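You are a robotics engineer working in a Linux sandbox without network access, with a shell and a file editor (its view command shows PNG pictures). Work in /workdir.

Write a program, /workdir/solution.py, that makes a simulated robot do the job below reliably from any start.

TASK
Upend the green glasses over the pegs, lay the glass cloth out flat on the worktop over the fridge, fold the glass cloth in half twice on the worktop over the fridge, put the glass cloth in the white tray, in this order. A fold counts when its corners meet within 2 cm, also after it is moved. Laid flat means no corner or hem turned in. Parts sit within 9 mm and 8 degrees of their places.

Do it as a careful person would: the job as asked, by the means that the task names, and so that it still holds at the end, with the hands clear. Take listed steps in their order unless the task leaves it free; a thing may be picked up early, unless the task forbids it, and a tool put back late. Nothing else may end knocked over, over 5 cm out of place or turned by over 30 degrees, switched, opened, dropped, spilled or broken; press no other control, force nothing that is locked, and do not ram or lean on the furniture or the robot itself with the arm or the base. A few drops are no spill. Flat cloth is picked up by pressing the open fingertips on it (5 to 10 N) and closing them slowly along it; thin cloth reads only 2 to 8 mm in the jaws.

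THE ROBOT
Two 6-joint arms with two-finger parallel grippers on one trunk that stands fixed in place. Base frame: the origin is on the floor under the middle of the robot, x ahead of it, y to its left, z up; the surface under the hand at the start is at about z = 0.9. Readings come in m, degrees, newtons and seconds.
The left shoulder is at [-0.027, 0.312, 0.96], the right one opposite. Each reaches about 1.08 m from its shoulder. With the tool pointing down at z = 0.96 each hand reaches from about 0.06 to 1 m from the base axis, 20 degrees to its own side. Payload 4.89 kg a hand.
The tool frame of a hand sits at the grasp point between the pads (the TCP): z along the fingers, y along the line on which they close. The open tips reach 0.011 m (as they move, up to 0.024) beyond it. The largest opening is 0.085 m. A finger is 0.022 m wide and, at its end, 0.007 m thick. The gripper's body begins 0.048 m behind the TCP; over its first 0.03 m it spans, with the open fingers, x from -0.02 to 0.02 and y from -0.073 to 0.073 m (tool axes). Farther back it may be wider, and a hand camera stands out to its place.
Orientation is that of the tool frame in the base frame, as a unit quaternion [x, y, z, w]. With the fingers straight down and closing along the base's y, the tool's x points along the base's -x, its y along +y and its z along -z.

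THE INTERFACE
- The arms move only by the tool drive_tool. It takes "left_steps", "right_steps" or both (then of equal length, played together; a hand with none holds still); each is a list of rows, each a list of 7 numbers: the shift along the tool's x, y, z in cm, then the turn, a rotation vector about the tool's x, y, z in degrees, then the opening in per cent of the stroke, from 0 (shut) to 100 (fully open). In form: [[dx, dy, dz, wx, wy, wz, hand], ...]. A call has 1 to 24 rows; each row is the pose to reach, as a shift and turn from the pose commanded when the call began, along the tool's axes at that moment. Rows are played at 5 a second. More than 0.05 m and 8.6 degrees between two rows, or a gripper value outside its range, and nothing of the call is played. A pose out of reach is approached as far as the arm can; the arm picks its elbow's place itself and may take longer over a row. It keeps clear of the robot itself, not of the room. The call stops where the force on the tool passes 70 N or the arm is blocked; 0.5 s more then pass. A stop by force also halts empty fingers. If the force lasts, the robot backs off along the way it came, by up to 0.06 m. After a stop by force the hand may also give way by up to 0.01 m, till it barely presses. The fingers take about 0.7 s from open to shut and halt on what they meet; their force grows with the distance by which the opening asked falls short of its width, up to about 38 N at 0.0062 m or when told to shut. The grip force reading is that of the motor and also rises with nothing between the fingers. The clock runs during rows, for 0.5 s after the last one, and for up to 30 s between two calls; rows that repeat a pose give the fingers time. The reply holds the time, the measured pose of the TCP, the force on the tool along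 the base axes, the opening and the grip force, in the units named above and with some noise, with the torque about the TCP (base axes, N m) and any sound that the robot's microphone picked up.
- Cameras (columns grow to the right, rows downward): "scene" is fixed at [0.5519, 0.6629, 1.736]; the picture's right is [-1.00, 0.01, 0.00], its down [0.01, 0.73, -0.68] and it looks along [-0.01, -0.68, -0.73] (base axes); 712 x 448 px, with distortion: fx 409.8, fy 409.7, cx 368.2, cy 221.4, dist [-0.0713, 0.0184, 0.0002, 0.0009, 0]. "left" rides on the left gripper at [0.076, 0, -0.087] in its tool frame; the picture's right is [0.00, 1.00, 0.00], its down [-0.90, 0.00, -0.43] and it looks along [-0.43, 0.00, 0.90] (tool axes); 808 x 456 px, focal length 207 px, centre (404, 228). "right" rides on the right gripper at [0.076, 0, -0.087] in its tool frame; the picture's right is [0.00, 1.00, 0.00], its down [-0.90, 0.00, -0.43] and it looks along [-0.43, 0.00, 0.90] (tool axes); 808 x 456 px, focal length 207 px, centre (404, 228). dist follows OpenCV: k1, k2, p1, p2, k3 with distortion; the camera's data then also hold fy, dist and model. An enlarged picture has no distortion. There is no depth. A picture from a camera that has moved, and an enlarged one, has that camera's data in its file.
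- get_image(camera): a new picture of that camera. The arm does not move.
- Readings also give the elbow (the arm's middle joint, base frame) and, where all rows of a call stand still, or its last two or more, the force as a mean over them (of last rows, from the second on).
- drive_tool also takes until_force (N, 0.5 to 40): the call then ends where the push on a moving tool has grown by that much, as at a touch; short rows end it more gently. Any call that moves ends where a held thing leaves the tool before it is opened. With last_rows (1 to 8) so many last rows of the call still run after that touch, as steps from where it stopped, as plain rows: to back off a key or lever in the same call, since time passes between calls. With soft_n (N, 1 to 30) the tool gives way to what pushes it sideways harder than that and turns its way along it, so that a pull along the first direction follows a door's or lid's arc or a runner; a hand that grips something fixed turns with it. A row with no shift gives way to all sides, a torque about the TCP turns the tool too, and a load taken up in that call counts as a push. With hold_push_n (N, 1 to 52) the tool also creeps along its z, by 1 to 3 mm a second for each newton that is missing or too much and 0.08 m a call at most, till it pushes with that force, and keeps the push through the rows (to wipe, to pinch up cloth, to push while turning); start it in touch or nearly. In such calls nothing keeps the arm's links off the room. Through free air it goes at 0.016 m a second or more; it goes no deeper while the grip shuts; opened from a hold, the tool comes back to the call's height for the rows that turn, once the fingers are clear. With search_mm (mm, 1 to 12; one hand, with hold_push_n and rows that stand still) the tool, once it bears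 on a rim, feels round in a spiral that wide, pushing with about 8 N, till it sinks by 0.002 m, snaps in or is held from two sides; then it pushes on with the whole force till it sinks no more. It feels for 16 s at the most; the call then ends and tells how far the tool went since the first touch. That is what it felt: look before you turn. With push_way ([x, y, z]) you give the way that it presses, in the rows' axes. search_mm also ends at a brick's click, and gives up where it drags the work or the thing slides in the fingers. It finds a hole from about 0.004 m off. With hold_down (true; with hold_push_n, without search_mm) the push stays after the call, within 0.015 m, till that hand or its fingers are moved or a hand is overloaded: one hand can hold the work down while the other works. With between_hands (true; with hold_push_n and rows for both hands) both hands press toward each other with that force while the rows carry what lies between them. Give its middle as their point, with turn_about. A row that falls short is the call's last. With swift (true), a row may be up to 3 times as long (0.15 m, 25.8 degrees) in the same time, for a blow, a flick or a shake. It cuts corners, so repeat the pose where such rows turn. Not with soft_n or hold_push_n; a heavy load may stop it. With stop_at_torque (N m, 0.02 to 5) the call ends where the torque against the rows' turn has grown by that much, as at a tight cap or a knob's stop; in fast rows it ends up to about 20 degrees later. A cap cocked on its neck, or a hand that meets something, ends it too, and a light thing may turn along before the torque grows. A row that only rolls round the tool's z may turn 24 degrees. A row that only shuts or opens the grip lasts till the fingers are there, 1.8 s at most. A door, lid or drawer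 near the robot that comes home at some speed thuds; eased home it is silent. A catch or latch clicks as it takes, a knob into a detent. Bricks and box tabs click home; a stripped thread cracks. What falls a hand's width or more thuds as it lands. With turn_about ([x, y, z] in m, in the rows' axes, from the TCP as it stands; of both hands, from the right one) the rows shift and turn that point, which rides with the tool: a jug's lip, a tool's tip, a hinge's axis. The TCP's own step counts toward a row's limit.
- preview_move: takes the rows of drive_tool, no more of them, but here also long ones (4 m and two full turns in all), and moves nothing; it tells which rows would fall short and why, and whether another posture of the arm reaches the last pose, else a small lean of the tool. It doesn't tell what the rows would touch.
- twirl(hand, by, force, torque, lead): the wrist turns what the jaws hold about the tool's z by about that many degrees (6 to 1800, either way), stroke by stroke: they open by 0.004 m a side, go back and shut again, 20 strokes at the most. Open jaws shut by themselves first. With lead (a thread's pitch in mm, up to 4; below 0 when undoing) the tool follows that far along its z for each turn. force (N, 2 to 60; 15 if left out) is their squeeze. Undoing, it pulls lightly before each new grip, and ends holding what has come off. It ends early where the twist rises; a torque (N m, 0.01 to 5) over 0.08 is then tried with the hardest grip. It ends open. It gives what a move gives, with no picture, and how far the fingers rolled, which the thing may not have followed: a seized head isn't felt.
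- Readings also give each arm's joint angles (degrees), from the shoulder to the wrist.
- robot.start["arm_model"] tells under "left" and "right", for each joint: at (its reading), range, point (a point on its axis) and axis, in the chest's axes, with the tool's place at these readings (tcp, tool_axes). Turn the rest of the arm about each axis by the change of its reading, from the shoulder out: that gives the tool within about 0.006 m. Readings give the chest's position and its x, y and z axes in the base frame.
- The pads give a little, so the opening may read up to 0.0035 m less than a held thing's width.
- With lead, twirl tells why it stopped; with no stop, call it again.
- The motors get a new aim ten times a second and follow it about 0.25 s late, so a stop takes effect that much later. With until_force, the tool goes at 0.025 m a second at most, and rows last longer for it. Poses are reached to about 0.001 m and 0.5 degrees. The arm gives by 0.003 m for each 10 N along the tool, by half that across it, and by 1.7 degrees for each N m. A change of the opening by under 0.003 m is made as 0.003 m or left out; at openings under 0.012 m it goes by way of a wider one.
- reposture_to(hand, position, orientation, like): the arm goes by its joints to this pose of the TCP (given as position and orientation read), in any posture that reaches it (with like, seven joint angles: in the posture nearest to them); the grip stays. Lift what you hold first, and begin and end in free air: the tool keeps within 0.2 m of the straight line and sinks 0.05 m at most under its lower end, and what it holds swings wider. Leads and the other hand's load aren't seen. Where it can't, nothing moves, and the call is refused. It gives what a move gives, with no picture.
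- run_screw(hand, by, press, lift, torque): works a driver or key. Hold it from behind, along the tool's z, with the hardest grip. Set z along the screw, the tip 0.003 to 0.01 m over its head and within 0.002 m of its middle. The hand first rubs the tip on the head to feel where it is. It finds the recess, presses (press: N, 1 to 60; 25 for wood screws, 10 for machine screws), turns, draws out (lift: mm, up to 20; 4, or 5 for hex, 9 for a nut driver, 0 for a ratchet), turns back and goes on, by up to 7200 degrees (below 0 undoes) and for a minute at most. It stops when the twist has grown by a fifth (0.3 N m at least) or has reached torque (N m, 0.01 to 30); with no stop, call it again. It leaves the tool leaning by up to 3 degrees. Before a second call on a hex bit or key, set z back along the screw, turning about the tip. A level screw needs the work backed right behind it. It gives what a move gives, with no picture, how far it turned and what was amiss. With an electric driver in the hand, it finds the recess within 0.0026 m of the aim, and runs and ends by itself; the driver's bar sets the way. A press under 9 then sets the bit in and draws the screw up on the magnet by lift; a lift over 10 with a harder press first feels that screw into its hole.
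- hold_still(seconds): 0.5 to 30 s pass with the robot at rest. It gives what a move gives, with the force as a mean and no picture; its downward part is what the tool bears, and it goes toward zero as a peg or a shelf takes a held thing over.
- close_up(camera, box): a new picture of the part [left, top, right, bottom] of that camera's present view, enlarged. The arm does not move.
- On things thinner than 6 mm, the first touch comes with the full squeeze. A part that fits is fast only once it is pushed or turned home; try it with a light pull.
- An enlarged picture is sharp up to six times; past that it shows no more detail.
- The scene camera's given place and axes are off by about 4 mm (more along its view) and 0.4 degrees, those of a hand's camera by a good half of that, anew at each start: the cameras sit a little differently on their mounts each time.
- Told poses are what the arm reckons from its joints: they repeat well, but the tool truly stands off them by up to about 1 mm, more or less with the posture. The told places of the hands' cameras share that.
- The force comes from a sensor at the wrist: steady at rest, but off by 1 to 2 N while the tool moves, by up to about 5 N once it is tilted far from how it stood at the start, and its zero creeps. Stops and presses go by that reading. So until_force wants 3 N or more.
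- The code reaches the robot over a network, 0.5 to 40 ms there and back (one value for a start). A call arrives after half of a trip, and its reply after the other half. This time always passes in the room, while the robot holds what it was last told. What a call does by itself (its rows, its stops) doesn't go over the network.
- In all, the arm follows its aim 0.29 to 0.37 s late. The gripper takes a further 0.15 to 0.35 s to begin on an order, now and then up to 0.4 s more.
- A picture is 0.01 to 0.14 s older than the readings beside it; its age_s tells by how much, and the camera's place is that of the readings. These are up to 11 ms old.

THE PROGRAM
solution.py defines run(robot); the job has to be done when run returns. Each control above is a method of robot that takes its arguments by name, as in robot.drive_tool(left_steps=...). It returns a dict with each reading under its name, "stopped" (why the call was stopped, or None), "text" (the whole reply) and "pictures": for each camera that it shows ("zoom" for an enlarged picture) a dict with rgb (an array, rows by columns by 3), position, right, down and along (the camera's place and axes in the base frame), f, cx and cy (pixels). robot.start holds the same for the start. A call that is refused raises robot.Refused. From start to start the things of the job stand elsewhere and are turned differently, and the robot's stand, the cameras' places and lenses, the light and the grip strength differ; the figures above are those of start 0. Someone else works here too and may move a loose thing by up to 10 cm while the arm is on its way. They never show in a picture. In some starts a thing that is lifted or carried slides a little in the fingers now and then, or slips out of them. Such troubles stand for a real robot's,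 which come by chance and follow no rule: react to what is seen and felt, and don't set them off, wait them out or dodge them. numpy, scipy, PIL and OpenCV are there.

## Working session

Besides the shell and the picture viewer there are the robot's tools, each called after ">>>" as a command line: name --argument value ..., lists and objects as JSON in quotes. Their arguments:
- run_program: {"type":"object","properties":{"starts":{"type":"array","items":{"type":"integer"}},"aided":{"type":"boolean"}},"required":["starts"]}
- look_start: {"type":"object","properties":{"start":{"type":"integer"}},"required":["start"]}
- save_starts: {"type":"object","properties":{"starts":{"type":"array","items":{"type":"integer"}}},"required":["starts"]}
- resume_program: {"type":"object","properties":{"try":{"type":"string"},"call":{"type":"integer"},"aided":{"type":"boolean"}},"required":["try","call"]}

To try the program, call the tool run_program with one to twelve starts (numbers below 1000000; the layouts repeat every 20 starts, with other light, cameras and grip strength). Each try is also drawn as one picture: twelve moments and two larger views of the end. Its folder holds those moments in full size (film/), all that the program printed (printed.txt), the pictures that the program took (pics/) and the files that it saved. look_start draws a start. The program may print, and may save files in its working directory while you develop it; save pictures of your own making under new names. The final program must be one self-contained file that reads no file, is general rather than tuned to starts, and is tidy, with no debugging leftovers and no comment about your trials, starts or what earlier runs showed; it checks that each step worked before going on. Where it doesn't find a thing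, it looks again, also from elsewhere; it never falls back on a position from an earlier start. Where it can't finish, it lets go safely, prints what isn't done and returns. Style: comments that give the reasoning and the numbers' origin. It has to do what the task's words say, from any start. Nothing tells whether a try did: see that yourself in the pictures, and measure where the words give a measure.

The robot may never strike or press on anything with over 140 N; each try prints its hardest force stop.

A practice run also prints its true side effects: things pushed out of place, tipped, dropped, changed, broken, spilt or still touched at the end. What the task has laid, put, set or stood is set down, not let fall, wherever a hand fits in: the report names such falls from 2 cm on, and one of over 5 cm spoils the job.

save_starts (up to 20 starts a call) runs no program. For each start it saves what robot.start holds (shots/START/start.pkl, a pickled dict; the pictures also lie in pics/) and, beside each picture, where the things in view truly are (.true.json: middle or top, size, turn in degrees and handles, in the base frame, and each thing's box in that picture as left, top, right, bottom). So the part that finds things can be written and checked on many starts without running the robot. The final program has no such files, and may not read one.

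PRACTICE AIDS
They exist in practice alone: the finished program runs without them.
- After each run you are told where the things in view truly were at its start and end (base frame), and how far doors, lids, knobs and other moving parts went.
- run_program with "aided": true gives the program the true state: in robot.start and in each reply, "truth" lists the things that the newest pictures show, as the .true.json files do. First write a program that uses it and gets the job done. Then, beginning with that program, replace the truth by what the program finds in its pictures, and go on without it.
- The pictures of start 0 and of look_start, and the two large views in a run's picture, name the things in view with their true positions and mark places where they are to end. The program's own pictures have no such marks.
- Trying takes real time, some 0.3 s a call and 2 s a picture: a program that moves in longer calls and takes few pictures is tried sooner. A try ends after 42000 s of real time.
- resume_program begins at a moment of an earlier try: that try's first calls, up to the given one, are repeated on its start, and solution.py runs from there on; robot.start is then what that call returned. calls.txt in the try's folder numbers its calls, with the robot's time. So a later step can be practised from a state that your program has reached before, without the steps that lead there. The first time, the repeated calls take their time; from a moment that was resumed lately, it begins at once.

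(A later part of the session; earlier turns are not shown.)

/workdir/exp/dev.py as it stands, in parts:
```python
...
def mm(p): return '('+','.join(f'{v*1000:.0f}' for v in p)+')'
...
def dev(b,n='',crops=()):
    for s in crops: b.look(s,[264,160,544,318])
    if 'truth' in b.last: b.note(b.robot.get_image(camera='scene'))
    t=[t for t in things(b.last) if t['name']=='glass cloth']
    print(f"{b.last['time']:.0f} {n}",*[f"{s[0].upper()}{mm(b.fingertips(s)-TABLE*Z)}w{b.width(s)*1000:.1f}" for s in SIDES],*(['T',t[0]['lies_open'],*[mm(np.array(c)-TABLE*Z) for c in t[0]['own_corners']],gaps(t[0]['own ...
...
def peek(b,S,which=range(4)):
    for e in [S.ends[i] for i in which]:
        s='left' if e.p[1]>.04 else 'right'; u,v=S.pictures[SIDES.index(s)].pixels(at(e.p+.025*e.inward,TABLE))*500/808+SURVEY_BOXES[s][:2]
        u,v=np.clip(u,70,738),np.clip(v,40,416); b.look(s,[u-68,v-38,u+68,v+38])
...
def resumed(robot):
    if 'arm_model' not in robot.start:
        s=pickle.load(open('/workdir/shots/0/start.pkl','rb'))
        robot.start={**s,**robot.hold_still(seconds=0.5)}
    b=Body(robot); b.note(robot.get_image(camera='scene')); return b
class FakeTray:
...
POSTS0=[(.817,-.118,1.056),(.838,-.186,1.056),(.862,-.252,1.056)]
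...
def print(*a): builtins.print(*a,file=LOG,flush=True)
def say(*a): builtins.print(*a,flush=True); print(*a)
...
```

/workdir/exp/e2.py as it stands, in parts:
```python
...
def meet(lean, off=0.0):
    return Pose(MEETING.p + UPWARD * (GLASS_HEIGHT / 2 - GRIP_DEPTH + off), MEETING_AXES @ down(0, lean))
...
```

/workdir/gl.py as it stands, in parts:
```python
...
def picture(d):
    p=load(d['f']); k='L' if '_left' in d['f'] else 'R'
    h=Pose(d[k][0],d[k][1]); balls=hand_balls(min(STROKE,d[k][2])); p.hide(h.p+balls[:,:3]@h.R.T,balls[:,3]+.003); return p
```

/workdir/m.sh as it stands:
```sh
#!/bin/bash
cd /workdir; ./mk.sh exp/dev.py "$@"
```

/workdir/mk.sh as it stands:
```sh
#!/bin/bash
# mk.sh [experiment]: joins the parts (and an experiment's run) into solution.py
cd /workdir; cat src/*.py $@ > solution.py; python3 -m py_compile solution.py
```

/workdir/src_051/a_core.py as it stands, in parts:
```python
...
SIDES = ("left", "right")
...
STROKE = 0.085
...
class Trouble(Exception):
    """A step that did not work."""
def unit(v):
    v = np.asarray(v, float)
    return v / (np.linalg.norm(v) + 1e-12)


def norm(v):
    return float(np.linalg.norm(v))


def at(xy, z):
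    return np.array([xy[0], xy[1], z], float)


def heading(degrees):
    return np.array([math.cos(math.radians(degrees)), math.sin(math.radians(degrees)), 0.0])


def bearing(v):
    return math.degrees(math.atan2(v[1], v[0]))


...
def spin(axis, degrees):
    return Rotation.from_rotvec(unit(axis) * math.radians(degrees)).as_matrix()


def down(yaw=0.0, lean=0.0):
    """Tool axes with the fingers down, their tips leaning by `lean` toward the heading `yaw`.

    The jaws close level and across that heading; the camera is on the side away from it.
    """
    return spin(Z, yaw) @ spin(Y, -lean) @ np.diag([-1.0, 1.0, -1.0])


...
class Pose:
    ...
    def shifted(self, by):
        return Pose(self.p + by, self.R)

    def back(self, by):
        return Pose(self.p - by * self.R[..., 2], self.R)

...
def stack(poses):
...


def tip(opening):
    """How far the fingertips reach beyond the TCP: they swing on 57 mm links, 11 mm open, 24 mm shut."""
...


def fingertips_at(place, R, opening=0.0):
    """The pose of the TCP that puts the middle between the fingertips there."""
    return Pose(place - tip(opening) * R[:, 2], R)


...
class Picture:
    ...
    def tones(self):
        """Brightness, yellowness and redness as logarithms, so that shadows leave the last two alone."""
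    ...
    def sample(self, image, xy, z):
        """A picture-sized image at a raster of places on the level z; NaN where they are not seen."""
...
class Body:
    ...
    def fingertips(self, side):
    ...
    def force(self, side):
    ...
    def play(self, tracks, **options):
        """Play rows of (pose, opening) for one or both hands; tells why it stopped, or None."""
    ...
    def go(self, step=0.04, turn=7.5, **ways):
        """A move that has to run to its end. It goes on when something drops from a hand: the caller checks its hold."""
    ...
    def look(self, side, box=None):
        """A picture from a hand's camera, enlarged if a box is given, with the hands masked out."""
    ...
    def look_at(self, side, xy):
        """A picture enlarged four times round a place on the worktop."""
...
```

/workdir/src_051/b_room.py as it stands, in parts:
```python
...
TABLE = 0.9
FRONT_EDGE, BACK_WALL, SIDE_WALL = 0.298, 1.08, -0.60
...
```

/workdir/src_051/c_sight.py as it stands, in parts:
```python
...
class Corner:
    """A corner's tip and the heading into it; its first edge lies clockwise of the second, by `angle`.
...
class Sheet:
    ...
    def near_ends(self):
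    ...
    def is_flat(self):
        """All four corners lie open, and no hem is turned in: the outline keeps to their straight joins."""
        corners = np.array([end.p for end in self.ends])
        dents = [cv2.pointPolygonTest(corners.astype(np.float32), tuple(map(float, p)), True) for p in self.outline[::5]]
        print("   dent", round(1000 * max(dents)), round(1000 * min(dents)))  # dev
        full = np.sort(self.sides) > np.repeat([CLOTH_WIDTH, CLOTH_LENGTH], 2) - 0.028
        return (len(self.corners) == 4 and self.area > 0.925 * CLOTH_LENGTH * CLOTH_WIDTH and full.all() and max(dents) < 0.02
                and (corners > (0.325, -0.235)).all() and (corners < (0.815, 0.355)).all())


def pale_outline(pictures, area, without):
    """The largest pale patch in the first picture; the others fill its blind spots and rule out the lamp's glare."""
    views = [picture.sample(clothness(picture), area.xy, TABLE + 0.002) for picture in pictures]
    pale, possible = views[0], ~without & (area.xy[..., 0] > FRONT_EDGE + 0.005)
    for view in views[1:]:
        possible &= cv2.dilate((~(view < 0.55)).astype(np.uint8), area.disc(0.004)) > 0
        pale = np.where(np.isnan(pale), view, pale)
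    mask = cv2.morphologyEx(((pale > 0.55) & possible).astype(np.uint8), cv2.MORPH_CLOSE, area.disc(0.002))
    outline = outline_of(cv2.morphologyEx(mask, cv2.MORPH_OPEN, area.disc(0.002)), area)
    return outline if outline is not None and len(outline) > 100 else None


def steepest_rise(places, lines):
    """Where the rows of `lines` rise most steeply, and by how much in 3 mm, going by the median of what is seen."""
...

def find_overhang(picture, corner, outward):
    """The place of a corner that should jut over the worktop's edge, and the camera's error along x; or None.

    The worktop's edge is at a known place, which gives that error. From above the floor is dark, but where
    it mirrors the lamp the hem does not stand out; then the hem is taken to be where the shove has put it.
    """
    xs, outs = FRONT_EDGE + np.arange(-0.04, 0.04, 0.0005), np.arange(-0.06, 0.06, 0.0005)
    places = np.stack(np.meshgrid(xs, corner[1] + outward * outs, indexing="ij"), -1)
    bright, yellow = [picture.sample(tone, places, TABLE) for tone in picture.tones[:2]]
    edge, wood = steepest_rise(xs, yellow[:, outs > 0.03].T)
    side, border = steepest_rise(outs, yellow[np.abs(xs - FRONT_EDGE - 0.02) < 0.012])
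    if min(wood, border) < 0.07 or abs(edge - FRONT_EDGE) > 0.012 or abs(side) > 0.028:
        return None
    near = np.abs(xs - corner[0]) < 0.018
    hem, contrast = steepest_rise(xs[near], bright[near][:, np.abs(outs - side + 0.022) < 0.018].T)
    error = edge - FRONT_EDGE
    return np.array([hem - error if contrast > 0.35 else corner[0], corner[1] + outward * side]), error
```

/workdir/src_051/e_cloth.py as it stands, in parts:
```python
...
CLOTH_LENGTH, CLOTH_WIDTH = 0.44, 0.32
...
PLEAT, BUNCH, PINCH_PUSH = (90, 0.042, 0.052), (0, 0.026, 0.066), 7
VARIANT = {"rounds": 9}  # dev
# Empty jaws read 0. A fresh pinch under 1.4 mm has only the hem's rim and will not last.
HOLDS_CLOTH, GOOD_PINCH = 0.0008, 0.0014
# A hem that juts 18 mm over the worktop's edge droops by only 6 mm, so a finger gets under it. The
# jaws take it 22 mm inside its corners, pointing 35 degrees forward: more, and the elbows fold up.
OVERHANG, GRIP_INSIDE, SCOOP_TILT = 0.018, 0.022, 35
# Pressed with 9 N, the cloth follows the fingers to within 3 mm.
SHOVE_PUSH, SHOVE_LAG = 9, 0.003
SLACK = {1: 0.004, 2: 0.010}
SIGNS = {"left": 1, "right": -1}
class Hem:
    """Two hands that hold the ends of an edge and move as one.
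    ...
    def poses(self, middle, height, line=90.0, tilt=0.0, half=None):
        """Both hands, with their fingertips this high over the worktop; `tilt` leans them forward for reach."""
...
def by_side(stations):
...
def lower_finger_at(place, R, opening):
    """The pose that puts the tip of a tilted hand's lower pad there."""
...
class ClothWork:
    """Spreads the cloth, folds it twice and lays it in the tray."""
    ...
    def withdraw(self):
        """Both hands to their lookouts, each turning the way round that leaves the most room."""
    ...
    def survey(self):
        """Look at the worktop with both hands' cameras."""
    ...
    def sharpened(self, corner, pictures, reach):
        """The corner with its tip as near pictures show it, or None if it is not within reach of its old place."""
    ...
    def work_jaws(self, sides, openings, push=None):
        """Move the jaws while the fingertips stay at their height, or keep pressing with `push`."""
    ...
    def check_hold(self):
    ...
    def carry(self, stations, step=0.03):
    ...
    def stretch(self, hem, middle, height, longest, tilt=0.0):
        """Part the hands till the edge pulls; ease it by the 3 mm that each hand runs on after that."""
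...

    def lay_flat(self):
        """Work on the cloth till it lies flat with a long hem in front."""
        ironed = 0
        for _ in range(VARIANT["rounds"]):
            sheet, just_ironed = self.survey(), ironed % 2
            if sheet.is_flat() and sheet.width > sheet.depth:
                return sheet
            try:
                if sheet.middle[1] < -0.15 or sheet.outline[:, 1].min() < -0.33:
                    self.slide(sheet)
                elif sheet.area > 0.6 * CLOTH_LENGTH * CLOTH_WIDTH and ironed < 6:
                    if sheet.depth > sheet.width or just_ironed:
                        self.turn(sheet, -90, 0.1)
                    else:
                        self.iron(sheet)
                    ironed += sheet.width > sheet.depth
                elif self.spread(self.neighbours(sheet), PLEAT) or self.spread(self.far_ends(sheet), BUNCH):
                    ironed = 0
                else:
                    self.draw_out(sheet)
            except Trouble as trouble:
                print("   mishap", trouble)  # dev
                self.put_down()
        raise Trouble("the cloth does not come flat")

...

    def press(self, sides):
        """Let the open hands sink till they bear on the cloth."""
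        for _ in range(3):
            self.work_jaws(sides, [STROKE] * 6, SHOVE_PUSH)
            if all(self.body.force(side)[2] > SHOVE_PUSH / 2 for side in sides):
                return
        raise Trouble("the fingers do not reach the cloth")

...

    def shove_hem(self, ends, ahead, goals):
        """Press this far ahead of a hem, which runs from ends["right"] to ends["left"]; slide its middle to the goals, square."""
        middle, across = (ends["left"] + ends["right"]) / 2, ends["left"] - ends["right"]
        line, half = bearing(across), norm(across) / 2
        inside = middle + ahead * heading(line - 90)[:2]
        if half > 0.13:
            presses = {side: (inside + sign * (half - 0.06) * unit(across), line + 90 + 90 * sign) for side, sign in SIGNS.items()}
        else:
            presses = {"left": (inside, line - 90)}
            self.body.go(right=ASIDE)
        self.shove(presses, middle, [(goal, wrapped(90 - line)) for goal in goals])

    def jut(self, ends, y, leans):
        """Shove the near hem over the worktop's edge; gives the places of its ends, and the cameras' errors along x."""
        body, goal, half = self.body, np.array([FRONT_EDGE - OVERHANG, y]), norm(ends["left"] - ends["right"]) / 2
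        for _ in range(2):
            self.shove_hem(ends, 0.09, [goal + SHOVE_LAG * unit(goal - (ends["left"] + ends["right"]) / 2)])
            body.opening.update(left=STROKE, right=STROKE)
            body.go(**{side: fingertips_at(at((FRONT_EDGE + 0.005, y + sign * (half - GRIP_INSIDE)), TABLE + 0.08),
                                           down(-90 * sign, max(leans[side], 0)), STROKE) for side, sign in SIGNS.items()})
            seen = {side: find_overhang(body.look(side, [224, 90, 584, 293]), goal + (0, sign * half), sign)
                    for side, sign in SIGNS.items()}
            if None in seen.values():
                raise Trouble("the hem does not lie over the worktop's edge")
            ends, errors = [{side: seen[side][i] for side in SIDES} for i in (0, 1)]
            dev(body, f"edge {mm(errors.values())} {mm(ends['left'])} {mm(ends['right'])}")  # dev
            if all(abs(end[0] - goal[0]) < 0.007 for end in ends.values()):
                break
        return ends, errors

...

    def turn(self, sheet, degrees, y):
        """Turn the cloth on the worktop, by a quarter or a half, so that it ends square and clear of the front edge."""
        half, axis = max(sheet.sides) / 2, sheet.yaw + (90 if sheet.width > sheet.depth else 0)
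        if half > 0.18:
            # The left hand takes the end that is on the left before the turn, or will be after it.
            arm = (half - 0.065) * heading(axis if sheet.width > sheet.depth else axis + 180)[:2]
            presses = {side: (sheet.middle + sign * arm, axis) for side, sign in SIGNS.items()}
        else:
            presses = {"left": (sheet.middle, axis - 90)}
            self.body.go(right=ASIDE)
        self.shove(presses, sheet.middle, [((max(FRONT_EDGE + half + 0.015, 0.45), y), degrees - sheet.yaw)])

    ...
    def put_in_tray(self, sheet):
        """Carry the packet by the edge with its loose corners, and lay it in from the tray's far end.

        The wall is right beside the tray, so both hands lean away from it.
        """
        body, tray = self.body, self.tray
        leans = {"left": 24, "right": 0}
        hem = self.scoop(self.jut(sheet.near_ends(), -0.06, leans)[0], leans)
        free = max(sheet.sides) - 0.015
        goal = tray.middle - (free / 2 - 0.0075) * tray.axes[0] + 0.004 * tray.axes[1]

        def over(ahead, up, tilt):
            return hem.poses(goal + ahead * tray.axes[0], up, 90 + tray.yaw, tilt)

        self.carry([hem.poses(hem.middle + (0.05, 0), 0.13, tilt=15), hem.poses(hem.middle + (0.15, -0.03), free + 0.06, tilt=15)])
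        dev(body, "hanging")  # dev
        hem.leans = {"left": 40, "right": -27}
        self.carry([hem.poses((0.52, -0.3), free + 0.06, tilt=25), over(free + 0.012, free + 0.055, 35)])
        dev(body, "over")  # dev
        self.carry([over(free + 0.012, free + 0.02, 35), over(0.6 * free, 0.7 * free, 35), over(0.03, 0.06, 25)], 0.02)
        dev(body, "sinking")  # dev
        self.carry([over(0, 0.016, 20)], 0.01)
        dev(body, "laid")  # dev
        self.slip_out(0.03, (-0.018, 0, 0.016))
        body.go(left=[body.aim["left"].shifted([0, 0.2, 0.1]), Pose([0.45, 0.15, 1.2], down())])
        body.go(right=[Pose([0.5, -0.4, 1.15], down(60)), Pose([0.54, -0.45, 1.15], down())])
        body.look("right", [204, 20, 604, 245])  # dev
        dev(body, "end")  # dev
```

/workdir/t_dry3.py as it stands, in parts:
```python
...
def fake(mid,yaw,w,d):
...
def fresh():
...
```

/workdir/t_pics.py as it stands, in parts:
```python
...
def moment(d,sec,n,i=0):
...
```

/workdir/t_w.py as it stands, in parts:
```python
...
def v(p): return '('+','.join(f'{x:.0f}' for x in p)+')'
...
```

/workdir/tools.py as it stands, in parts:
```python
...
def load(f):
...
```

View /workdir/v/a.png

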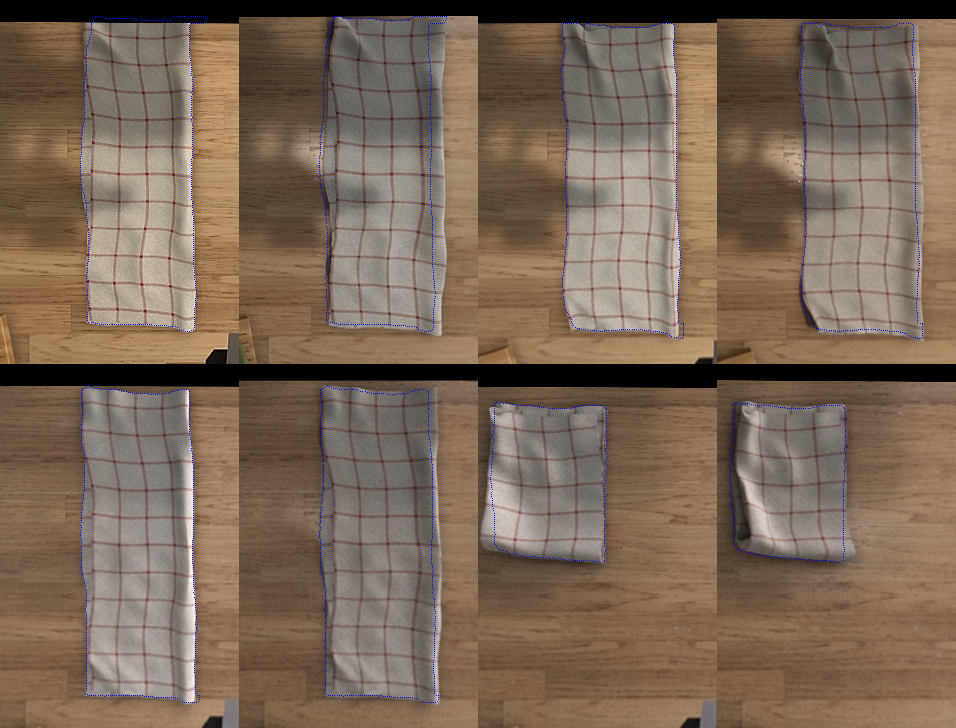

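```bash
cd /workdir && python3 - <<'E'
import re
s=open('src/c_sight.py').read()
i=s.index('def find_overhang')
s=s[:i]+'''def find_overhang(picture, corner, outward, line):
    """Where a corner that juts over the worktop's edge would lie if it did not droop, and the camera's error along x.

    The worktop's edge is at a known place, which gives that error. The hem itself is hard to tell from
    the floor, so it is reckoned from the red line that runs `line` behind it. None if one of these is not seen.
    """
    xs, outs = FRONT_EDGE + np.arange(-0.03, 0.08, 0.0005), np.arange(-0.08, 0.08, 0.0005)
    places = np.stack(np.meshgrid(xs, corner[1] + outward * outs, indexing="ij"), -1)
    yellow, red = [picture.sample(tone, places, level) for tone, level in zip(picture.tones[1:], (TABLE, TABLE + 0.003))]
    edge, wood = steepest_rise(xs, yellow[:, outs > 0.05].T)
    side, border = steepest_rise(outs, yellow[np.abs(xs - edge - 0.009) < 0.006])
    if min(wood, border) < 0.07 or abs(edge - FRONT_EDGE) > 0.012 or abs(side) > 0.045:
        return None
    error = edge - FRONT_EDGE
    near = np.abs(xs - error - corner[0] - line) < 0.019
    profile = np.ma.masked_invalid(red[near][:, np.abs(outs - side + 0.026) < 0.012]).mean(1).filled(0)
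    profile = ndimage.gaussian_filter1d(profile - np.median(profile), 3)
    print("   over", round(wood, 2), round(border, 2), round(profile.max(), 3))  # dev
    if profile.max() < 0.03:
        return None
    return np.array([xs[near][profile.argmax()] - error - line, corner[1] + outward * side]), error
'''
s=s.replace('~without & (area.xy[..., 0] > FRONT_EDGE + 0.005)','~without & (area.xy[..., 0] > FRONT_EDGE + 0.009)')
open('src/c_sight.py','w').write(s)
E
cat tools.py | head -30
cat > t_j3.py <<'E'
from t_pics import *
import tools
from tools import load,find_overhang,FRONT_EDGE
for d in sorted(glob.glob(f'runs/{int(sys.argv[1]):03d}_*')):
    for sec,line in (('fold1',.04),('fold2',.06),('tray',.06)):
        e=moment(d,sec,'edge',0) or moment(d,sec,'trouble',0)
        if not e: continue
        F=near(d,e['t']-1.5,e['t']+.6)[-2:]; out=[]
        for f,h,sg in zip(F,'LR',(1,-1)):
            r=find_overhang(load(f),np.array([.28,e[h][1]/1000+sg*.022]),sg,line)
            C=e['C'][(e['C'][:,0]<320)&(np.abs(e['C'][:,1]-e[h][1])<70)]
            out.append(f"{h} {v(r[0]*1000) if r else None} T {' '.join(map(v,C))}")
        print(d[-2:],sec,e['n'][5:],'|',*out)
E
python3 t_j3.py 051 | awk '/over/{o=o" "$2"/"$3"/"$4;next}{print $0,o;o=""}'
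```

```text
import json,glob,pickle,sys,cv2,numpy as np
ns={}
for f in sorted(glob.glob('/workdir/src/*.py')): exec(compile(open(f).read(),f,'exec'),ns)
globals().update({k:v for k,v in ns.items() if not k.startswith('__')})
def load(f):
    f=f.replace('.png','').replace('.json','')
    d=json.load(open(f+'.json')); d['rgb']=cv2.imread(f+'.png')[:,:,::-1]
    return Picture(d)
def draw(im,pic,pts,col=(0,255,255),k=1,closed=True):
    px=(pic.pixels(pts)+0.5)*k-0.5
    cv2.polylines(im,[np.round(px*16).astype(np.int32)],closed,col,1,cv2.LINE_AA,4)
def ring(c,r,n=40):
    a=np.linspace(0,2*np.pi,n,endpoint=False); return np.array(c)+r*np.c_[np.cos(a),np.sin(a),0*a]
def big(pic,k=2):
    return cv2.resize(pic.rgb[:,:,::-1],None,fx=k,fy=k,interpolation=cv2.INTER_CUBIC)
def truth(s):
    T={}
    for c in ['scene','right','left']:
        for t in json.load(open(f'/workdir/shots/{s%20}/pics/000_{c}.true.json'))['things']:
            T[t['name']+str(t.get('centre',''))]=t
    T=list(T.values())
    return dict(glasses=np.array([t['centre'] for t in T if 'juice' in t['name']]),board=[t for t in T if t['name']=='peg board'][0],tray=[t for t in T if t['name']=='white tray'][0])
def plan(pic,x0,x1,y0,y1,k=2000,z=0.901):
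    """rectified top view: image right=+y, down=+x"""
    yy,xx=np.meshgrid(np.arange(y0,y1,1/k),np.arange(x0,x1,1/k))
    m=pic.pixels(np.stack([xx,yy,0*xx+z],-1)).astype(np.float32)
    return cv2.remap(pic.rgb[:,:,::-1],m[...,0],m[...,1],cv2.INTER_CUBIC)
def pics(run,kind=''):
    return [f for f in sorted(glob.glob(f'/workdir/runs/{run:03d}_*/pics/*{kind}*.png'),key=lambda f:int(f.split('/')[-1].split('_')[0]))]
60 fold1 (2,2) (286,220) (282,-190) | L (266,221) T (293,225,-19) R (272,-192) T (284,-199,-12)  0.27/0.25/0.135 0.14/0.24/0.151
60 fold2 le | L (283,135) T  R (278,-20) T (277,-22,4) (276,10,-7)  0.21/0.26/0.102 0.25/0.07/0.118
61 fold1 (-1,-1) (281,235) (282,-195) | L (277,234) T (282,233,-11) R (275,-196) T (281,-198,-7)  0.27/0.27/0.16 0.14/0.27/0.162
61 fold2 (-1,-0) (279,135) (296,-13) | L (280,137) T  R (276,-14) T (275,-14,-2) (277,-4,-6)  0.18/0.26/0.122 0.23/0.23/0.116
61 tray (-1,-1) (274,21) (280,-135) | L None T (279,22,-11) (309,19,3) (297,23,1) R (285,-134) T   0.18/0.26/0.04
62 fold1 (1,2) (279,238) (288,-189) | L (277,236) T (285,226,-9) R (278,-191) T (282,-194,-10)  0.27/0.27/0.146 0.15/0.27/0.165
62 fold2 (1,2) (279,144) (280,-11) | L (283,145) T  R (279,-10) T (275,-23,7) (272,8,-7)  0.21/0.27/0.113 0.24/0.38/0.136
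62 tray (0,1) (280,22) (280,-139) | L None T (281,25,5) (285,6,5) (284,16,-5) (279,-6,5) R (294,-139) T   0.17/0.34/0.118
63 fold1 (-0,1) (277,235) (280,-194) | L (275,233) T (278,229,1) R (277,-195) T (282,-194,-6)  0.26/0.23/0.15 0.18/0.28/0.156
63 fold2 (0,1) (284,140) (280,-11) | L (285,141) T  R (279,-12) T (277,-12,-3) (281,0,-3)  0.2/0.26/0.123 0.25/0.15/0.105
63 tray (0,1) (277,23) (280,-135) | L None T (277,20,3) (290,14,3) (284,23,-7) (287,9,6) R (297,-136) T   0.2/0.27/0.106
64 fold1 (-0,-1) (282,234) (278,-196) | L (278,234) T (282,233,-6) R (277,-196) T (281,-201,0)  0.29/0.29/0.153 0.16/0.24/0.158
64 fold2 le | L (292,110) T  R (289,-34) T (286,-36,9) (290,-32,1)  0.21/0.27/0.131 0.28/0.28/0.142
65 fold1 (1,1) (282,234) (280,-197) | L (280,233) T (283,225,-7) R (279,-198) T (280,-195,-4)  0.28/0.28/0.153 0.19/0.23/0.176
65 fold2 (1,1) (288,138) (280,-16) | L (292,138) T  R (285,-17) T (283,-16,2) (287,-5,1)  0.2/0.28/0.128 0.26/0.17/0.113
65 tray (1,1) (277,19) (280,-141) | L None T (279,14,2) (290,12,3) (280,18,-7) (287,3,6) R (291,-142) T   0.21/0.24/0.061
66 fold1 (-2,3) (286,233) (280,-193) | L (270,234) T (288,233,-19) R (274,-194) T (277,-197,-9)  0.31/0.28/0.151 0.17/0.21/0.162
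66 fold2 (-2,3) (277,134) (280,-10) | L (280,134) T  R (275,-10) T (275,-16,3) (288,-13,-1)  0.23/0.29/0.125 0.32/0.24/0.124
66 tray (-2,3) (275,23) (280,-133) | L None T (276,12,6) (305,23,1) (287,17,0) (296,13,12) R (293,-133) T   0.2/0.39/0.125
67 fold1 (1,-0) (281,231) (283,-196) | L (278,230) T (284,231,-10) R (276,-198) T (281,-197,-9)  0.26/0.25/0.157 0.18/0.24/0.162
67 fold2 (0,0) (278,133) (296,-13) | L (280,134) T  R (275,-14) T (275,-13,-3) (275,-5,-6)  0.19/0.24/0.116 0.23/0.24/0.096
67 tray (0,0) (278,17) (280,-142) | L None T (276,22,-5) (306,15,3) (300,19,1) (285,-3,7) R (282,-140) T   0.2/0.23/0.131
68 fold1 (-1,-1) (279,239) (284,-191) | L (270,237) T (282,235,-18) R (277,-193) T (283,-193,-8)  0.31/0.27/0.167 0.16/0.27/0.176
68 fold2 (-1,-0) (278,142) (280,-15) | L (280,143) T  R (284,-16) T (283,-15,1) (285,0,0)  0.21/0.29/0.127 0.28/0.09/0.119
68 tray (-1,-0) (272,23) (291,-133) | L None T (275,22,4) (284,22,5) (277,24,-7) (283,5,10) R (297,-133) T   0.18/0.28/0.106
70 fold1 (1,1) (286,233) (284,-200) | L (280,233) T (286,226,-8) R (282,-202) T (285,-200,-5)  0.25/0.27/0.146 0.15/0.21/0.166
70 fold2 (1,1) (288,139) (280,-21) | L (290,140) T  R (286,-22) T (284,-20,-3) (287,-4,1)  0.2/0.27/0.079 0.25/0.25/0.108
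70 tray (1,1) (282,21) (284,-139) | L None T (282,21,3) (295,17,4) (288,11,1) (291,-3,5) R (298,-139) T   0.19/0.31/0.11
71 fold1 (1,1) (282,230) (280,-201) | L (277,230) T (287,228,-14) R (282,-201) T (283,-202,2)  0.26/0.27/0.145 0.17/0.24/0.158
71 fold2 (1,1) (280,138) (280,-21) | L (286,139) T  R (278,-21) T (277,-21,-7) (279,-3,-4)  0.18/0.25/0.1 0.23/0.2/0.121
71 tray (1,1) (279,20) (280,-140) | L None T (279,19,4) (285,15,2) (281,16,-8) (286,-4,10) R (298,-141) T   0.18/0.24/0.077
```

```bash
cd /workdir && python3 - <<'E'
s=open('src/c_sight.py').read()
i=s.index('def find_overhang')
s=s[:i]+'''def find_overhang(picture, corner, outward, line):
    """Where a corner that juts over the worktop's edge would lie if it did not droop, and the camera's error along x.

    The worktop's edge is at a known place, which gives that error. The hem itself is hard to tell from the
    floor, so it is reckoned from the red line that runs `line` behind it. None if the edges are not seen.
    """
    xs, outs = FRONT_EDGE + np.arange(-0.03, 0.08, 0.0005), np.arange(-0.07, 0.07, 0.0005)
    places = np.stack(np.meshgrid(xs, corner[1] + outward * outs, indexing="ij"), -1)
    yellow, red = [picture.sample(tone, places, level) for tone, level in zip(picture.tones[1:], (TABLE, TABLE + 0.003))]
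    side, border = steepest_rise(outs, yellow[np.abs(xs - FRONT_EDGE - 0.016) < 0.008])
    edge, wood = steepest_rise(xs, yellow[:, outs > min(side + 0.012, 0.06)].T)
    print("   over", round(wood, 2), round(border, 2), round(1000 * side))  # dev
    if min(wood, border) < 0.05 or abs(edge - FRONT_EDGE) > 0.012 or abs(side) > 0.045:
        return None
    hem, error = corner[0], edge - FRONT_EDGE
    if line:
        near = np.abs(xs - error - hem - line) < 0.019
        profile = np.ma.masked_invalid(red[near][:, np.abs(outs - side + 0.026) < 0.012]).mean(1).filled(0)
        profile = ndimage.gaussian_filter1d(profile - np.median(profile), 3)
        hem = xs[near][profile.argmax()] - error - line if profile.max() > 0.03 else hem
    return np.array([hem, corner[1] + outward * side]), error
'''
open('src/c_sight.py','w').write(s)

s=open('src/e_cloth.py').read()
s=s.replace('''# A hem that juts 18 mm over the worktop's edge droops by only 6 mm, so a finger gets under it. The
# jaws take it 22 mm inside its corners, pointing 35 degrees forward: more, and the elbows fold up.
OVERHANG, GRIP_INSIDE, SCOOP_TILT = 0.018, 0.022, 35
''','''# By the number of layers: how far a hem is made to jut over the worktop's edge for a finger to get under
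# it (one layer droops soonest; several never end quite flush), and how far behind it a red line runs.
OVERHANG, RED_LINE = {1: 0.016, 2: 0.019, 4: 0.023}, {1: 0.04, 2: 0.06, 4: None}
# The jaws take it 4 mm off that edge and 22 mm inside its corners, pointing 35 degrees forward: more,
# and the elbows fold up.
GRIP_X, GRIP_INSIDE, SCOOP_TILT = FRONT_EDGE - 0.004, 0.022, 35
''')
s=s.replace('SLACK = {1: 0.004, 2: 0.010}','SLACK = {1: 0.005, 2: 0.016}')
s=s.replace('VARIANT = {"rounds": 9}','VARIANT = {"rounds": 9, "out": (0.012, 0.038, 0.008), "chase": 0.6}')
s=s.replace('''    def lay_flat(self):''','''    def pull_square(self, sheet):
        """Draw the shorter diagonal out. The weave keeps a slant, and a slanted cloth's corners cannot all meet.

        The first 4 mm of a pull only make the cloth taut; then the diagonals' difference shrinks by 2.5 times the pull.
        """
        body = self.body
        for _ in range(3):
            diagonals = [(sheet.ends[0], sheet.ends[2]), (sheet.ends[3], sheet.ends[1])]
            lengths = [norm(left.p - right.p) for left, right in diagonals]
            print("   diag", mm(lengths))  # dev
            if np.ptp(lengths) < 0.008:
                break
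            left, right = diagonals[np.argmin(lengths)]
            pull = (0.004 + min(np.ptp(lengths), 0.03) / 2.5) / 2 * at(unit(left.p - right.p), 0)
            self.press({side: (end.p + 0.075 * end.inward, sheet.yaw - 90 * SIGNS[side]) for side, end in zip(SIDES, (left, right))})
            self.rub({side: [body.aim[side].shifted(sign * share * pull) for share in np.minimum(np.arange(1, 10) / 6, 1)]
                      for side, sign in SIGNS.items()})
            self.lift_off(SIDES)
            sheet = self.survey()
        return sheet

    def lay_flat(self):''')
i,j=s.index('    def press(self, sides):'),s.index('    def shove_hem(')
s=s[:i]+'''    def press(self, presses):
        """Let the open hands sink on the cloth till they bear on it; presses holds each one's place and yaw."""
        body = self.body
        body.opening.update(dict.fromkeys(presses, STROKE))
        body.go(**{side: [fingertips_at(at(xy, TABLE + up), down(yaw), STROKE) for up in (0.07, 0.014)]
                   for side, (xy, yaw) in presses.items()})
        for _ in range(3):
            self.work_jaws(presses, [STROKE] * 6, SHOVE_PUSH)
            if all(body.force(side)[2] > SHOVE_PUSH / 2 for side in presses):
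                return
        raise Trouble("the fingers do not reach the cloth")

    def rub(self, ways):
        stopped = self.body.play({side: [(pose, STROKE) for pose in way] for side, way in ways.items()}, hold_push_n=SHOVE_PUSH)
        if stopped:
            raise Trouble(stopped)

    def lift_off(self, sides):
        dev(self.body, "shoved")  # dev
        self.body.go(**{side: self.body.aim[side].shifted(0.07 * Z) for side in sides})

    def shove(self, presses, pivot, way):
        """Press open fingertips on the cloth and slide it: its layers cling together better than to the wood.

        `way` lists where the cloth's point `pivot` goes, and its turn there.
        """
        def hands(place, turn):
            R = spin(Z, turn)
            return {side: fingertips_at(at(place, self.body.fingertips(side)[2]) + R @ at(xy - pivot, 0), R @ down(yaw), STROKE)
                    for side, (xy, yaw) in presses.items()}

        self.press(presses)
        steps = [np.r_[pivot, 0.0]]
        for place, turn in way:
            change = np.r_[place, turn] - steps[-1]
            count = math.ceil(max(norm(change[:2]) / 0.012, abs(change[2]) / (10 - 2.5 * len(presses)), 2))
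            steps += list(steps[-1] + np.linspace(0, change, count + 1)[1:])
        for part in np.array_split(steps[1:] + steps[-1:], math.ceil(len(steps) / 24)):
            self.rub(by_side([hands(step[:2], step[2]) for step in part]))
        self.lift_off(presses)

'''+s[j:]
i,j=s.index('    def jut(self'),s.index('    def turn(self')
s=s[:i]+'''    def jut(self, ends, y, leans, layers):
        """Shove the near hem over the worktop's edge; gives the places of its ends, and the cameras' errors along x."""
        body, goal, half = self.body, np.array([FRONT_EDGE - OVERHANG[layers], y]), norm(ends["left"] - ends["right"]) / 2
        for _ in range(3):
            self.shove_hem(ends, 0.09, [goal + SHOVE_LAG[layers] * unit(goal - (ends["left"] + ends["right"]) / 2)])
            body.opening.update(left=STROKE, right=STROKE)
            body.go(**{side: fingertips_at(at((FRONT_EDGE + 0.005, y + sign * (half - GRIP_INSIDE)), TABLE + 0.08),
                                           down(-90 * sign, max(leans[side], 0)), STROKE) for side, sign in SIGNS.items()})
            seen = {side: find_overhang(body.look(side, [204, 60, 604, 286]), goal + (0, sign * half), sign, RED_LINE[layers])
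                    for side, sign in SIGNS.items()}
            if None in seen.values():
                raise Trouble("the hem does not lie over the worktop's edge")
            ends, errors = [{side: seen[side][i] for side in SIDES} for i in (0, 1)]
            dev(body, f"edge {mm(errors.values())} {mm(ends['left'])} {mm(ends['right'])}")  # dev
            if all(-0.008 < end[0] - goal[0] < 0.005 and abs(abs(end[1] - y) - half) < 0.02 for end in ends.values()):
                break
        return ends, errors

    # Folding

    def scoop(self, ends, leans):
        """Take the jutting hem by its faces at both ends and draw it taut."""
        body = self.body
        grips = {side: np.array([GRIP_X, ends[side][1] - sign * GRIP_INSIDE]) for side, sign in SIGNS.items()}
        hem = Hem(grips, {"left": -180, "right": 0}, leans)
        axes = {side: pose.R for side, pose in hem.poses(hem.middle, 0, tilt=SCOOP_TILT).items()}
        # A drooping corner would be tucked in from below, so a wide hem is lifted farther in and followed outward.
        inward = VARIANT.get("in", 0.045) if hem.half > 0.15 else 0.0

        def fingers(back, up, inside=0.0, opening=STROKE):
            return {side: lower_finger_at(at(grips[side] - (back, sign * inside), TABLE + up), axes[side], opening)
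                    for side, sign in SIGNS.items()}

        # The lower fingers sink in front of the hem, go under it and lift it.
        body.go(**by_side([fingers(0.033, 0.025, inward), fingers(0.033, -0.01, inward)]))
        body.go(step=0.012, **by_side([fingers(0.023, -0.031, inward), fingers(0.002, -0.031, inward)]))
        body.go(step=0.006, **by_side([fingers(0.001, 0, inward), fingers(0.001, 0), fingers(0, 0.004)]))
        openings = [*np.arange(STROKE - 0.008, 0.012, -0.008), 0, 0, 0]
        body.play({side: [(fingers(0, 0.004, 0, opening)[side], opening) for opening in openings] for side in SIDES})
        dev(body, "scooped")  # dev
        self.check_hold()
        self.carry([hem.poses(hem.middle + (0.015, 0), 0.04, tilt=20)], 0.02)
        self.stretch(hem, hem.middle + (0.015, 0), 0.04, 2 * hem.half + 0.06, 20)
        return hem

    def slip_out(self, opening, by):
        """Open with the lower finger at rest, and draw the fingers out from under the hem: `by` is ahead, outward and up."""
        body = self.body
        lower = {side: body.aim[side].back(-tip(0)) for side in SIDES}
        body.play({side: [(lower_finger_at(pose.p, pose.R, opening), opening)] * 3 for side, pose in lower.items()})
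        body.go(step=0.008, **{side: body.aim[side].shifted(np.multiply(by, (1, sign, 1))) for side, sign in SIGNS.items()})
        body.go(**{side: body.aim[side].shifted(0.08 * Z) for side in SIDES})

    def fold(self, sheet, layers):
        """Bring the near hem over the top onto the far one."""
        body, width, half = self.body, sheet.width, sheet.depth / 2
        # A wide hem has to lie about the robot's middle, for the elbows' sake.
        leans = dict.fromkeys(SIDES, -8 if width > 0.35 else 0 if width > 0.2 else 12)
        ends, errors = self.jut(sheet.near_ends(), 0.085 - 0.16 * width, leans, layers)
        hem = self.scoop(ends, leans)
        # The hands go round the crease-to-be, each on a spoke as long as the upper half that is not in its
        # jaws; 10 mm more go into the bend. With the crease drawn back to x = 0.37, they end in reach.
        crease, line = np.array([0.37, hem.middle[1]]), 90.0
        spokes = {side: half + 0.01 - (GRIP_X - ends[side][0]) for side in SIDES}

        def over(ahead, up, tilt, short=0.0, height=0.0):
            forward = heading(line - 90)
            return {side: pose.shifted(spokes[side] * (ahead * forward + up * Z) - short * forward)
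                    for side, pose in hem.poses(crease, height, line, tilt).items()}

        self.carry([over(-0.78, 0.49, 5)], 0.015)
        dev(body, "drawn")  # dev
        self.carry([over(-0.38, 0.735, 8), over(0.04, 1, 0)], 0.02)
        lying = {}
        for side, sign in SIGNS.items():
            guess = Corner(crease + (half, sign * width / 2), -135 * sign)
            lying[side] = self.sharpened(guess, [body.look_at(side, guess.p)], 0.05)
        if None in lying.values():
            raise Trouble("the cloth's far corners are not in sight")
        left, right = [lying[side].p - (errors[side], 0) for side in SIDES]
        line = bearing(left - right)
        aim = (left + right) / 2 - half * heading(line - 90)[:2]
        # Followed in full, a sideways offset would turn the crease by more than it gains.
        crease += (aim - crease) * (1, VARIANT["chase"])
        dev(body, "apex")  # dev
        short = 0.01 + SLACK[layers]
        self.carry([over(0.32, 0.7, -15), over(1, 0, -35, short + 0.005, 0.04)], 0.02)
        self.carry([over(1, 0, -45, short, 0.009 + 0.003 * layers)], 0.01)
        dev(body, "down")  # dev
        self.slip_out(0.024, VARIANT["out"])
        dev(body, "released")  # dev

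'''+s[j:]
s=s.replace('SHOVE_PUSH, SHOVE_LAG = 9, 0.003','SHOVE_PUSH, SHOVE_LAG = 9, {1: 0.0, 2: 0.003, 4: 0.003}')
s=s.replace('self.jut(sheet.near_ends(), -0.06, leans)[0]','self.jut(sheet.near_ends(), -0.06, leans, 4)[0]')
s=s.replace('''        free = max(sheet.sides) - 0.015
        goal = tray.middle - (free / 2 - 0.0075) * tray.axes[0] + 0.004 * tray.axes[1]
''','''        free = max(sheet.sides) - 0.019
        goal = tray.middle - (free / 2 - 0.019) * tray.axes[0] + 0.004 * tray.axes[1]
''')
s=s.replace('max(FRONT_EDGE + half + 0.015, 0.45)','max(FRONT_EDGE + half + 0.025, 0.45)')
s=s.replace('np.repeat([CLOTH_WIDTH, CLOTH_LENGTH], 2) - 0.028','np.repeat([CLOTH_WIDTH, CLOTH_LENGTH], 2) - 0.031')
open('src/e_cloth.py','w').write(s)
E
python3 t_j3.py 051 | awk '/over/{o=o" "$2"/"$3"/"$4;next}{print $1,$2,o;o=""}' | grep -v fold1 | tr '\n' ';'; cat t_dry3.py
```

```text
60 fold2  0.2/0.26/-5 0.26/0.07/1;61 fold2  0.19/0.27/1 0.23/0.27/-2;61 tray  0.11/0.25/5 0.16/0.14/-1;62 fold2  0.21/0.28/0 0.21/0.37/-17;62 tray  0.12/0.25/0 0.18/0.34/-2;63 fold2  0.2/0.26/5 0.22/0.15/-5;63 tray  0.13/0.23/4 0.19/0.27/-5;64 fold2  0.21/0.26/-29 0.28/0.25/14;65 fold2  0.2/0.28/2 0.24/0.18/1;65 tray  0.14/0.26/0 0.21/0.26/4;66 fold2  0.23/0.28/-3 0.28/0.24/-7;66 tray  0.14/0.26/12 0.23/0.39/3;67 fold2  0.2/0.24/-2 0.21/0.22/1;67 tray  0.13/0.24/-3 0.19/0.2/1;68 fold2  0.23/0.28/8 0.26/0.12/4;68 tray  0.15/0.27/5 0.19/0.27/-4;70 fold2  0.2/0.26/2 0.23/0.25/3;70 tray  0.12/0.27/-1 0.18/0.3/-2;71 fold2  0.18/0.25/0 0.22/0.17/2;71 tray  0.14/0.27/0 0.17/0.24/1;from t_dry2 import *
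def fake(mid,yaw,w,d):
    c=[np.array(mid)+ (spin(Z,yaw)@np.array([sx*d/2,sy*w/2,0]))[:2] for sx,sy in((-1,1),(-1,-1),(1,-1),(1,1))]
    o=np.concatenate([np.linspace(c[i],c[(i+1)%4],300,endpoint=False) for i in range(4)])
    return Sheet(o,[])
class Rb2(Rb):
    least=1
    def drive_tool(s,**k):
        out=Rb.drive_tool(s,**k)
        J={side:np.radians(out.get(side+'_joint angles',s.B.last[side+'_joint angles']))[s.B.arms[side].used][None] for side in SIDES}
        (l,lr),(r,rr)=[s.B.arms[side].balls(J[side],.085) for side in SIDES]
        g=(np.linalg.norm(l[0][:,None]-r[0][None],axis=-1)-lr[:,None]-rr[None]).min(); s.least=min(s.least,g)
        return out
def fresh():
    R=Rb2(); B=R.B=Body(R); W=ClothWork(B,None,[]); W.withdraw(); B.look=lambda *a:None; W.sharpened=lambda c,p,r:c; W.stretch=lambda *a:None; R.least=1
    return R,B,W
if __name__=='__main__':
  for name,f in [('iron',lambda W:W.iron(fake((.46,.07),8,.44,.29))),('turn1',lambda W:W.turn(fake((.51,.06),0,.44,.32),-90,.1)),('turn2',lambda W:W.turn(fake((.53,.1),3,.32,.44),-90,.1)),('turn3',lambda W:W.turn(fake((.53,.1),-30,.32,.44),-90,.1)),('turn4',lambda W:W.turn(fake((.53,.1),30,.32,.44),-90,.1))]:
    R,B,W=fresh(); print(name); f(W); W.withdraw(); print('  least',round(R.least,3))
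  for s in (32,35):
    n,a,b=surveys(42,s)[1]; S=sheet(a,b,s%20); R,B,W=fresh()
    print(s,W.spread(W.neighbours(S),PLEAT)); W.withdraw(); print(R.least)
```

```bash
cd /workdir && python3 - <<'E'
s=open('exp/dev.py').read()
s=s.replace('''    return f"G {d(0,1)} {d(3,2)} all {max(d(i,j) for i in range(4) for j in range(i))}" if max(d(0,1),d(3,2))<100 else \'\'''','''    return f"G {d(0,3)} {d(1,2)} all {max(d(i,j) for i in range(4) for j in range(i))}" if max(d(0,3),d(1,2))<100 else f"D {d(0,2)} {d(1,3)}"''')
open('exp/dev.py','w').write(s)
E
grep -n "def gaps" -A2 exp/dev.py
cat > exp/e38.py <<'E'
def run(robot):
    b=resumed(robot); W=ClothWork(b,FakeTray(),POSTS0)
    globals()['find_tray']=lambda p,k=None:k
    try:
        print('== flat'); S=W.survey(); S=W.pull_square(S)
        print('== fold1'); W.fold(S,1); S=W.survey(); peek(b,S,(2,3)); W.turn(S,-90,.06); S=W.survey()
        print('== fold2'); W.fold(S,2); S=W.survey(); peek(b,S,(2,3))
    except Exception as e:
        say('TROUBLE',repr(e)[:100],round(b.last['time'])); print(traceback.format_exc()[-900:]); print(b.last['text'][:300]); dev(b,'trouble')
E
./m.sh exp/e38.py
cat > t_dry4.py <<'E'
from t_dry3 import *
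import tools
def jut(s,ends,y,leans,layers):
    h=norm(ends['left']-ends['right'])/2; return {'left':np.array([.28,y+h]),'right':np.array([.28,y-h])},{'left':0,'right':0}
for w,d,l in ((.435,.305,1),(.155,.435,2)):
    R,B,W=fresh(); B.look_at=lambda *a:None; W.check_hold=lambda:None; W.jut=jut.__get__(W)
    B.opening.update(left=.085,right=.085)
    y=.085-.16*w; B.go(**{side: fingertips_at(at((FRONT_EDGE + 0.005, y + sign * (w/2 - GRIP_INSIDE)), TABLE + 0.08),down(-90 * sign), STROKE) for side, sign in SIGNS.items()})
    W.fold(fake((.5,.06),0,w,d),l); W.withdraw(); print('least',R.least)
R,B,W=fresh(); S=fake((.52,.06),0,.435,.305); S.ends[3].p=S.ends[3].p+(0,.02); W.survey=lambda:(W.withdraw(),S)[1]; W.pull_square(S); print(R.least)
E
python3 t_dry4.py 2>&1 | tail -40
```

```text
13:def gaps(C):
14-    C=np.array(C); d=lambda i,j: round(1000*norm(C[i]-C[j]))
15-    return f"G {d(0,3)} {d(1,2)} all {max(d(i,j) for i in range(4) for j in range(i))}" if max(d(0,3),d(1,2))<100 else f"D {d(0,2)} {d(1,3)}"
least 0.13880156291485776
least -0.013000862938380719
   diag [531. 548.]
   diag [531. 548.]
   diag [531. 548.]
0.26853114427637315
```

>>> resume_program --try "runs/042_start32" --call 198 --aided true

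```text
start 32: the program ran to its end; ended at 499 s after 100 calls; force stops 0; side effects: none; picture: runs/053_start32/film.png
truly, at the start (base frame, m): peg board middle [0.829, -0.344, 0.947], turned -73.0 degrees; green juice glass middle [0.687, -0.064, 0.97], turned -99.0 degrees; green juice glass middle [0.682, -0.258, 0.97], turned -96.0 degrees; green juice glass middle [0.675, -0.36, 0.97], turned -98.0 degrees; green juice glass middle [0.681, -0.441, 0.97], turned -104.0 degrees; green juice glass middle [0.697, -0.538, 0.97], turned -88.0 degrees; glass cloth middle [0.473, -0.271, 0.916], its own corners [[0.364, -0.347, 0.901], [0.594, -0.36, 0.903], [0.588, -0.198, 0.901], [0.357, -0.215, 0.901]], 28% lying open; worktop over the fridge top [0.57, 0.06, 0.9], turned -90.0 degrees; cloth tray top [0.49, -0.482, 0.904], turned -2.0 degrees; white tray middle [0.49, -0.482, 0.915], turned -2.0 degrees
truly, at the end (base frame, m): peg board middle [0.829, -0.344, 0.947], turned -73.0 degrees; green juice glass middle [0.786, -0.21, 0.986], turned -80.0 degrees; green juice glass middle [0.827, -0.342, 0.986], turned -44.0 degrees; green juice glass middle [0.848, -0.41, 0.986], turned -151.0 degrees; green juice glass middle [0.869, -0.479, 0.986], turned 164.0 degrees; green juice glass middle [0.804, -0.276, 0.986], turned 119.0 degrees; glass cloth middle [0.47, 0.069, 0.905], its own corners [[0.574, -0.005, 0.906], [0.571, -0.006, 0.902], [0.58, -0.003, 0.902], [0.573, -0.004, 0.904]], 26% lying open; worktop over the fridge top [0.57, 0.06, 0.9], turned -90.0 degrees; cloth tray top [0.49, -0.482, 0.904], turned -2.0 degrees; small wine glass middle [0.62, 0.495, 0.976], turned -90.0 degrees; teaspoon middle [0.65, 0.415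, 0.907], turned -4.0 degrees; white tray middle [0.49, -0.482, 0.915], turned -2.0 degrees; kitchen scale tare button middle [0.864, 0.205, 0.919], slid to -0.0 (shut 0.0, open 0.002)
truly, parts that move: kitchen scale tare button slides from 0 (shut) to 2 (open) mm: -0 at the start, -0 to -0 on the way, -0 at the end; kettle switch turns from 0 (shut) to 14 (open) degrees: 0 at the start, 0 to 0 on the way, 0 at the end; fridge wall switch turns from 0 (shut) to 14 (open) degrees: -0 at the start, -0 to -0 on the way, -0 at the end
```

```bash
cd /workdir && cut -c1-190 runs/053_start32/log.txt
```

```text
== flat
   S 0.957 (433,306,429,306) (388,-99)50S89 (694,-114)129L88 (695,317)-139S69 (389,334)-45L89
379 survey L(570,210,335)w0.0 R(560,-230,325)w0.0 T 1.0 (697,-110,1) (699,320,3) (387,337,1) (387,-99,1) D 544 522
   diag (540,517)
388 shoved L(646,269,1)w86.0 R(438,-50,1)w86.0 T 1.0 (696,-106,1) (700,326,2) (390,336,2) (385,-103,1) D 538 532
   S 0.96 (436,305,429,304) (387,-104)50S89 (692,-109)131L72 (696,321)-134S89 (392,332)-45L88
393 survey L(568,209,332)w0.0 R(562,-229,321)w0.0 T 1.0 (696,-106,1) (699,325,3) (390,336,1) (386,-103,1) D 538 530
   diag (533,525)
== fold1
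402 shoved L(374,174,0)w86.4 R(372,-142,1)w85.6 T 0.99 (594,-198,1) (594,230,3) (289,240,1) (282,-199,-3) D 534 530
   over 0.24 0.26 5
   over 0.19 0.15 -6
406 edge (0,-2) (283,238) (279,-196) L(303,212,80)w84.8 R(302,-180,80)w85.2 T 0.99 (593,-198,1) (593,229,3) (286,239,0) (283,-199,-4) D 534 529
417 scooped L(294,216,7)w1.6 R(294,-174,5)w2.0 T 0.98 (586,-205,1) (593,227,3) (292,238,7) (282,-193,22) D 532 523
   span 0.397 [ 0.3 -2.4  0.3] [-1.2  0.3  0.2]
422 drawn L(252,220,73)w1.6 R(255,-178,72)w2.0 T 0.87 (522,-206,1) (531,220,3) (253,243,74) (253,-197,92) D 528 509
   tip (522,237) (528,218)
   tip (522,-195) (519,-207)
424 apex L(376,221,150)w1.6 R(376,-178,147)w2.0 T 0.52 (523,-206,1) (531,220,3) (379,243,152) (375,-197,167) D 495 474
429 down L(512,210,12)w1.6 R(500,-187,12)w2.0 T 0.5 (525,-208,1) (529,220,2) (515,231,14) (513,-206,26) G 28 21 all 439
433 released L(516,248,108)w23.6 R(503,-225,108)w24.0 T 0.51 (524,-209,1) (529,220,3) (526,230,3) (520,-208,5) G 6 10 all 439
   S 0.482 (439,153,438,148) (369,-207)45S89 (522,-213)131L91 (526,227)-133S89 (376,233)-48L90
437 survey L(570,211,335)w0.0 R(559,-230,326)w0.0 T 0.51 (524,-209,1) (529,220,3) (526,230,3) (520,-208,5) G 6 10 all 439
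448 shoved L(697,61,1)w86.4 R(387,60,2)w85.6 T 0.5 (325,-18,2) (755,-8,3) (765,-6,3) (327,-14,3) G 5 10 all 440
   S 0.474 (153,436,155,427) (325,-19)43L89 (764,-8)137S91 (759,147)-130L85 (327,135)-41S75
453 survey L(570,210,335)w0.0 R(560,-230,325)w0.0 T 0.51 (325,-18,1) (756,-10,3) (765,-7,3) (327,-14,3) G 5 9 all 440
== fold2
462 shoved L(367,60,2)w85.6 R(450,-300,275)w0.0 T 0.5 (277,-16,-5) (708,-4,3) (718,-1,3) (279,-12,-1) G 6 10 all 441
   over 0.22 0.27 1
   over 0.23 0.12 -3
467 edge (0,-2) (280,137) (278,-13) L(301,115,77)w85.2 R(302,6,79)w85.2 T 0.51 (276,-15,-6) (707,-4,3) (717,-1,3) (277,-12,-1) G 6 10 all 441
476 scooped L(293,116,3)w5.2 R(295,10,7)w2.8 T 0.5 (283,-13,24) (701,-3,3) (711,0,3) (283,-9,25) G 4 10 all 429
   span 0.105 [ 0.5 -3.7 -0.7] [-0.9 -0.2 -0.3]
482 drawn L(206,115,104)w2.4 R(206,10,102)w2.4 T 0.45 (204,-13,124) (571,-6,3) (580,-3,3) (205,-9,124) G 4 9 all 395
   tip (586,139) (577,149)
   tip (586,-15) (578,-3)
485 apex L(380,114,211)w2.4 R(378,9,210)w2.4 T 0.27 (377,-13,231) (571,-6,3) (580,-3,3) (378,-10,231) G 3 9 all 305
490 down L(547,123,13)w2.4 R(547,16,15)w2.4 T 0.26 (562,-6,31) (571,-6,3) (580,-3,3) (562,-2,29) G 4 9 all 33
494 released L(551,160,109)w23.6 R(550,-21,112)w23.6 T 0.26 (574,-5,6) (571,-6,2) (580,-3,2) (573,-4,4) G 2 9 all 9
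   S 0.243 (148,219,153,216) (357,-13)45S90 (579,-6)138S90
498 survey L(572,209,334)w0.0 R(560,-231,326)w0.0 T 0.26 (574,-5,6) (571,-6,2) (580,-3,2) (573,-4,4) G 2 9 all 9
```

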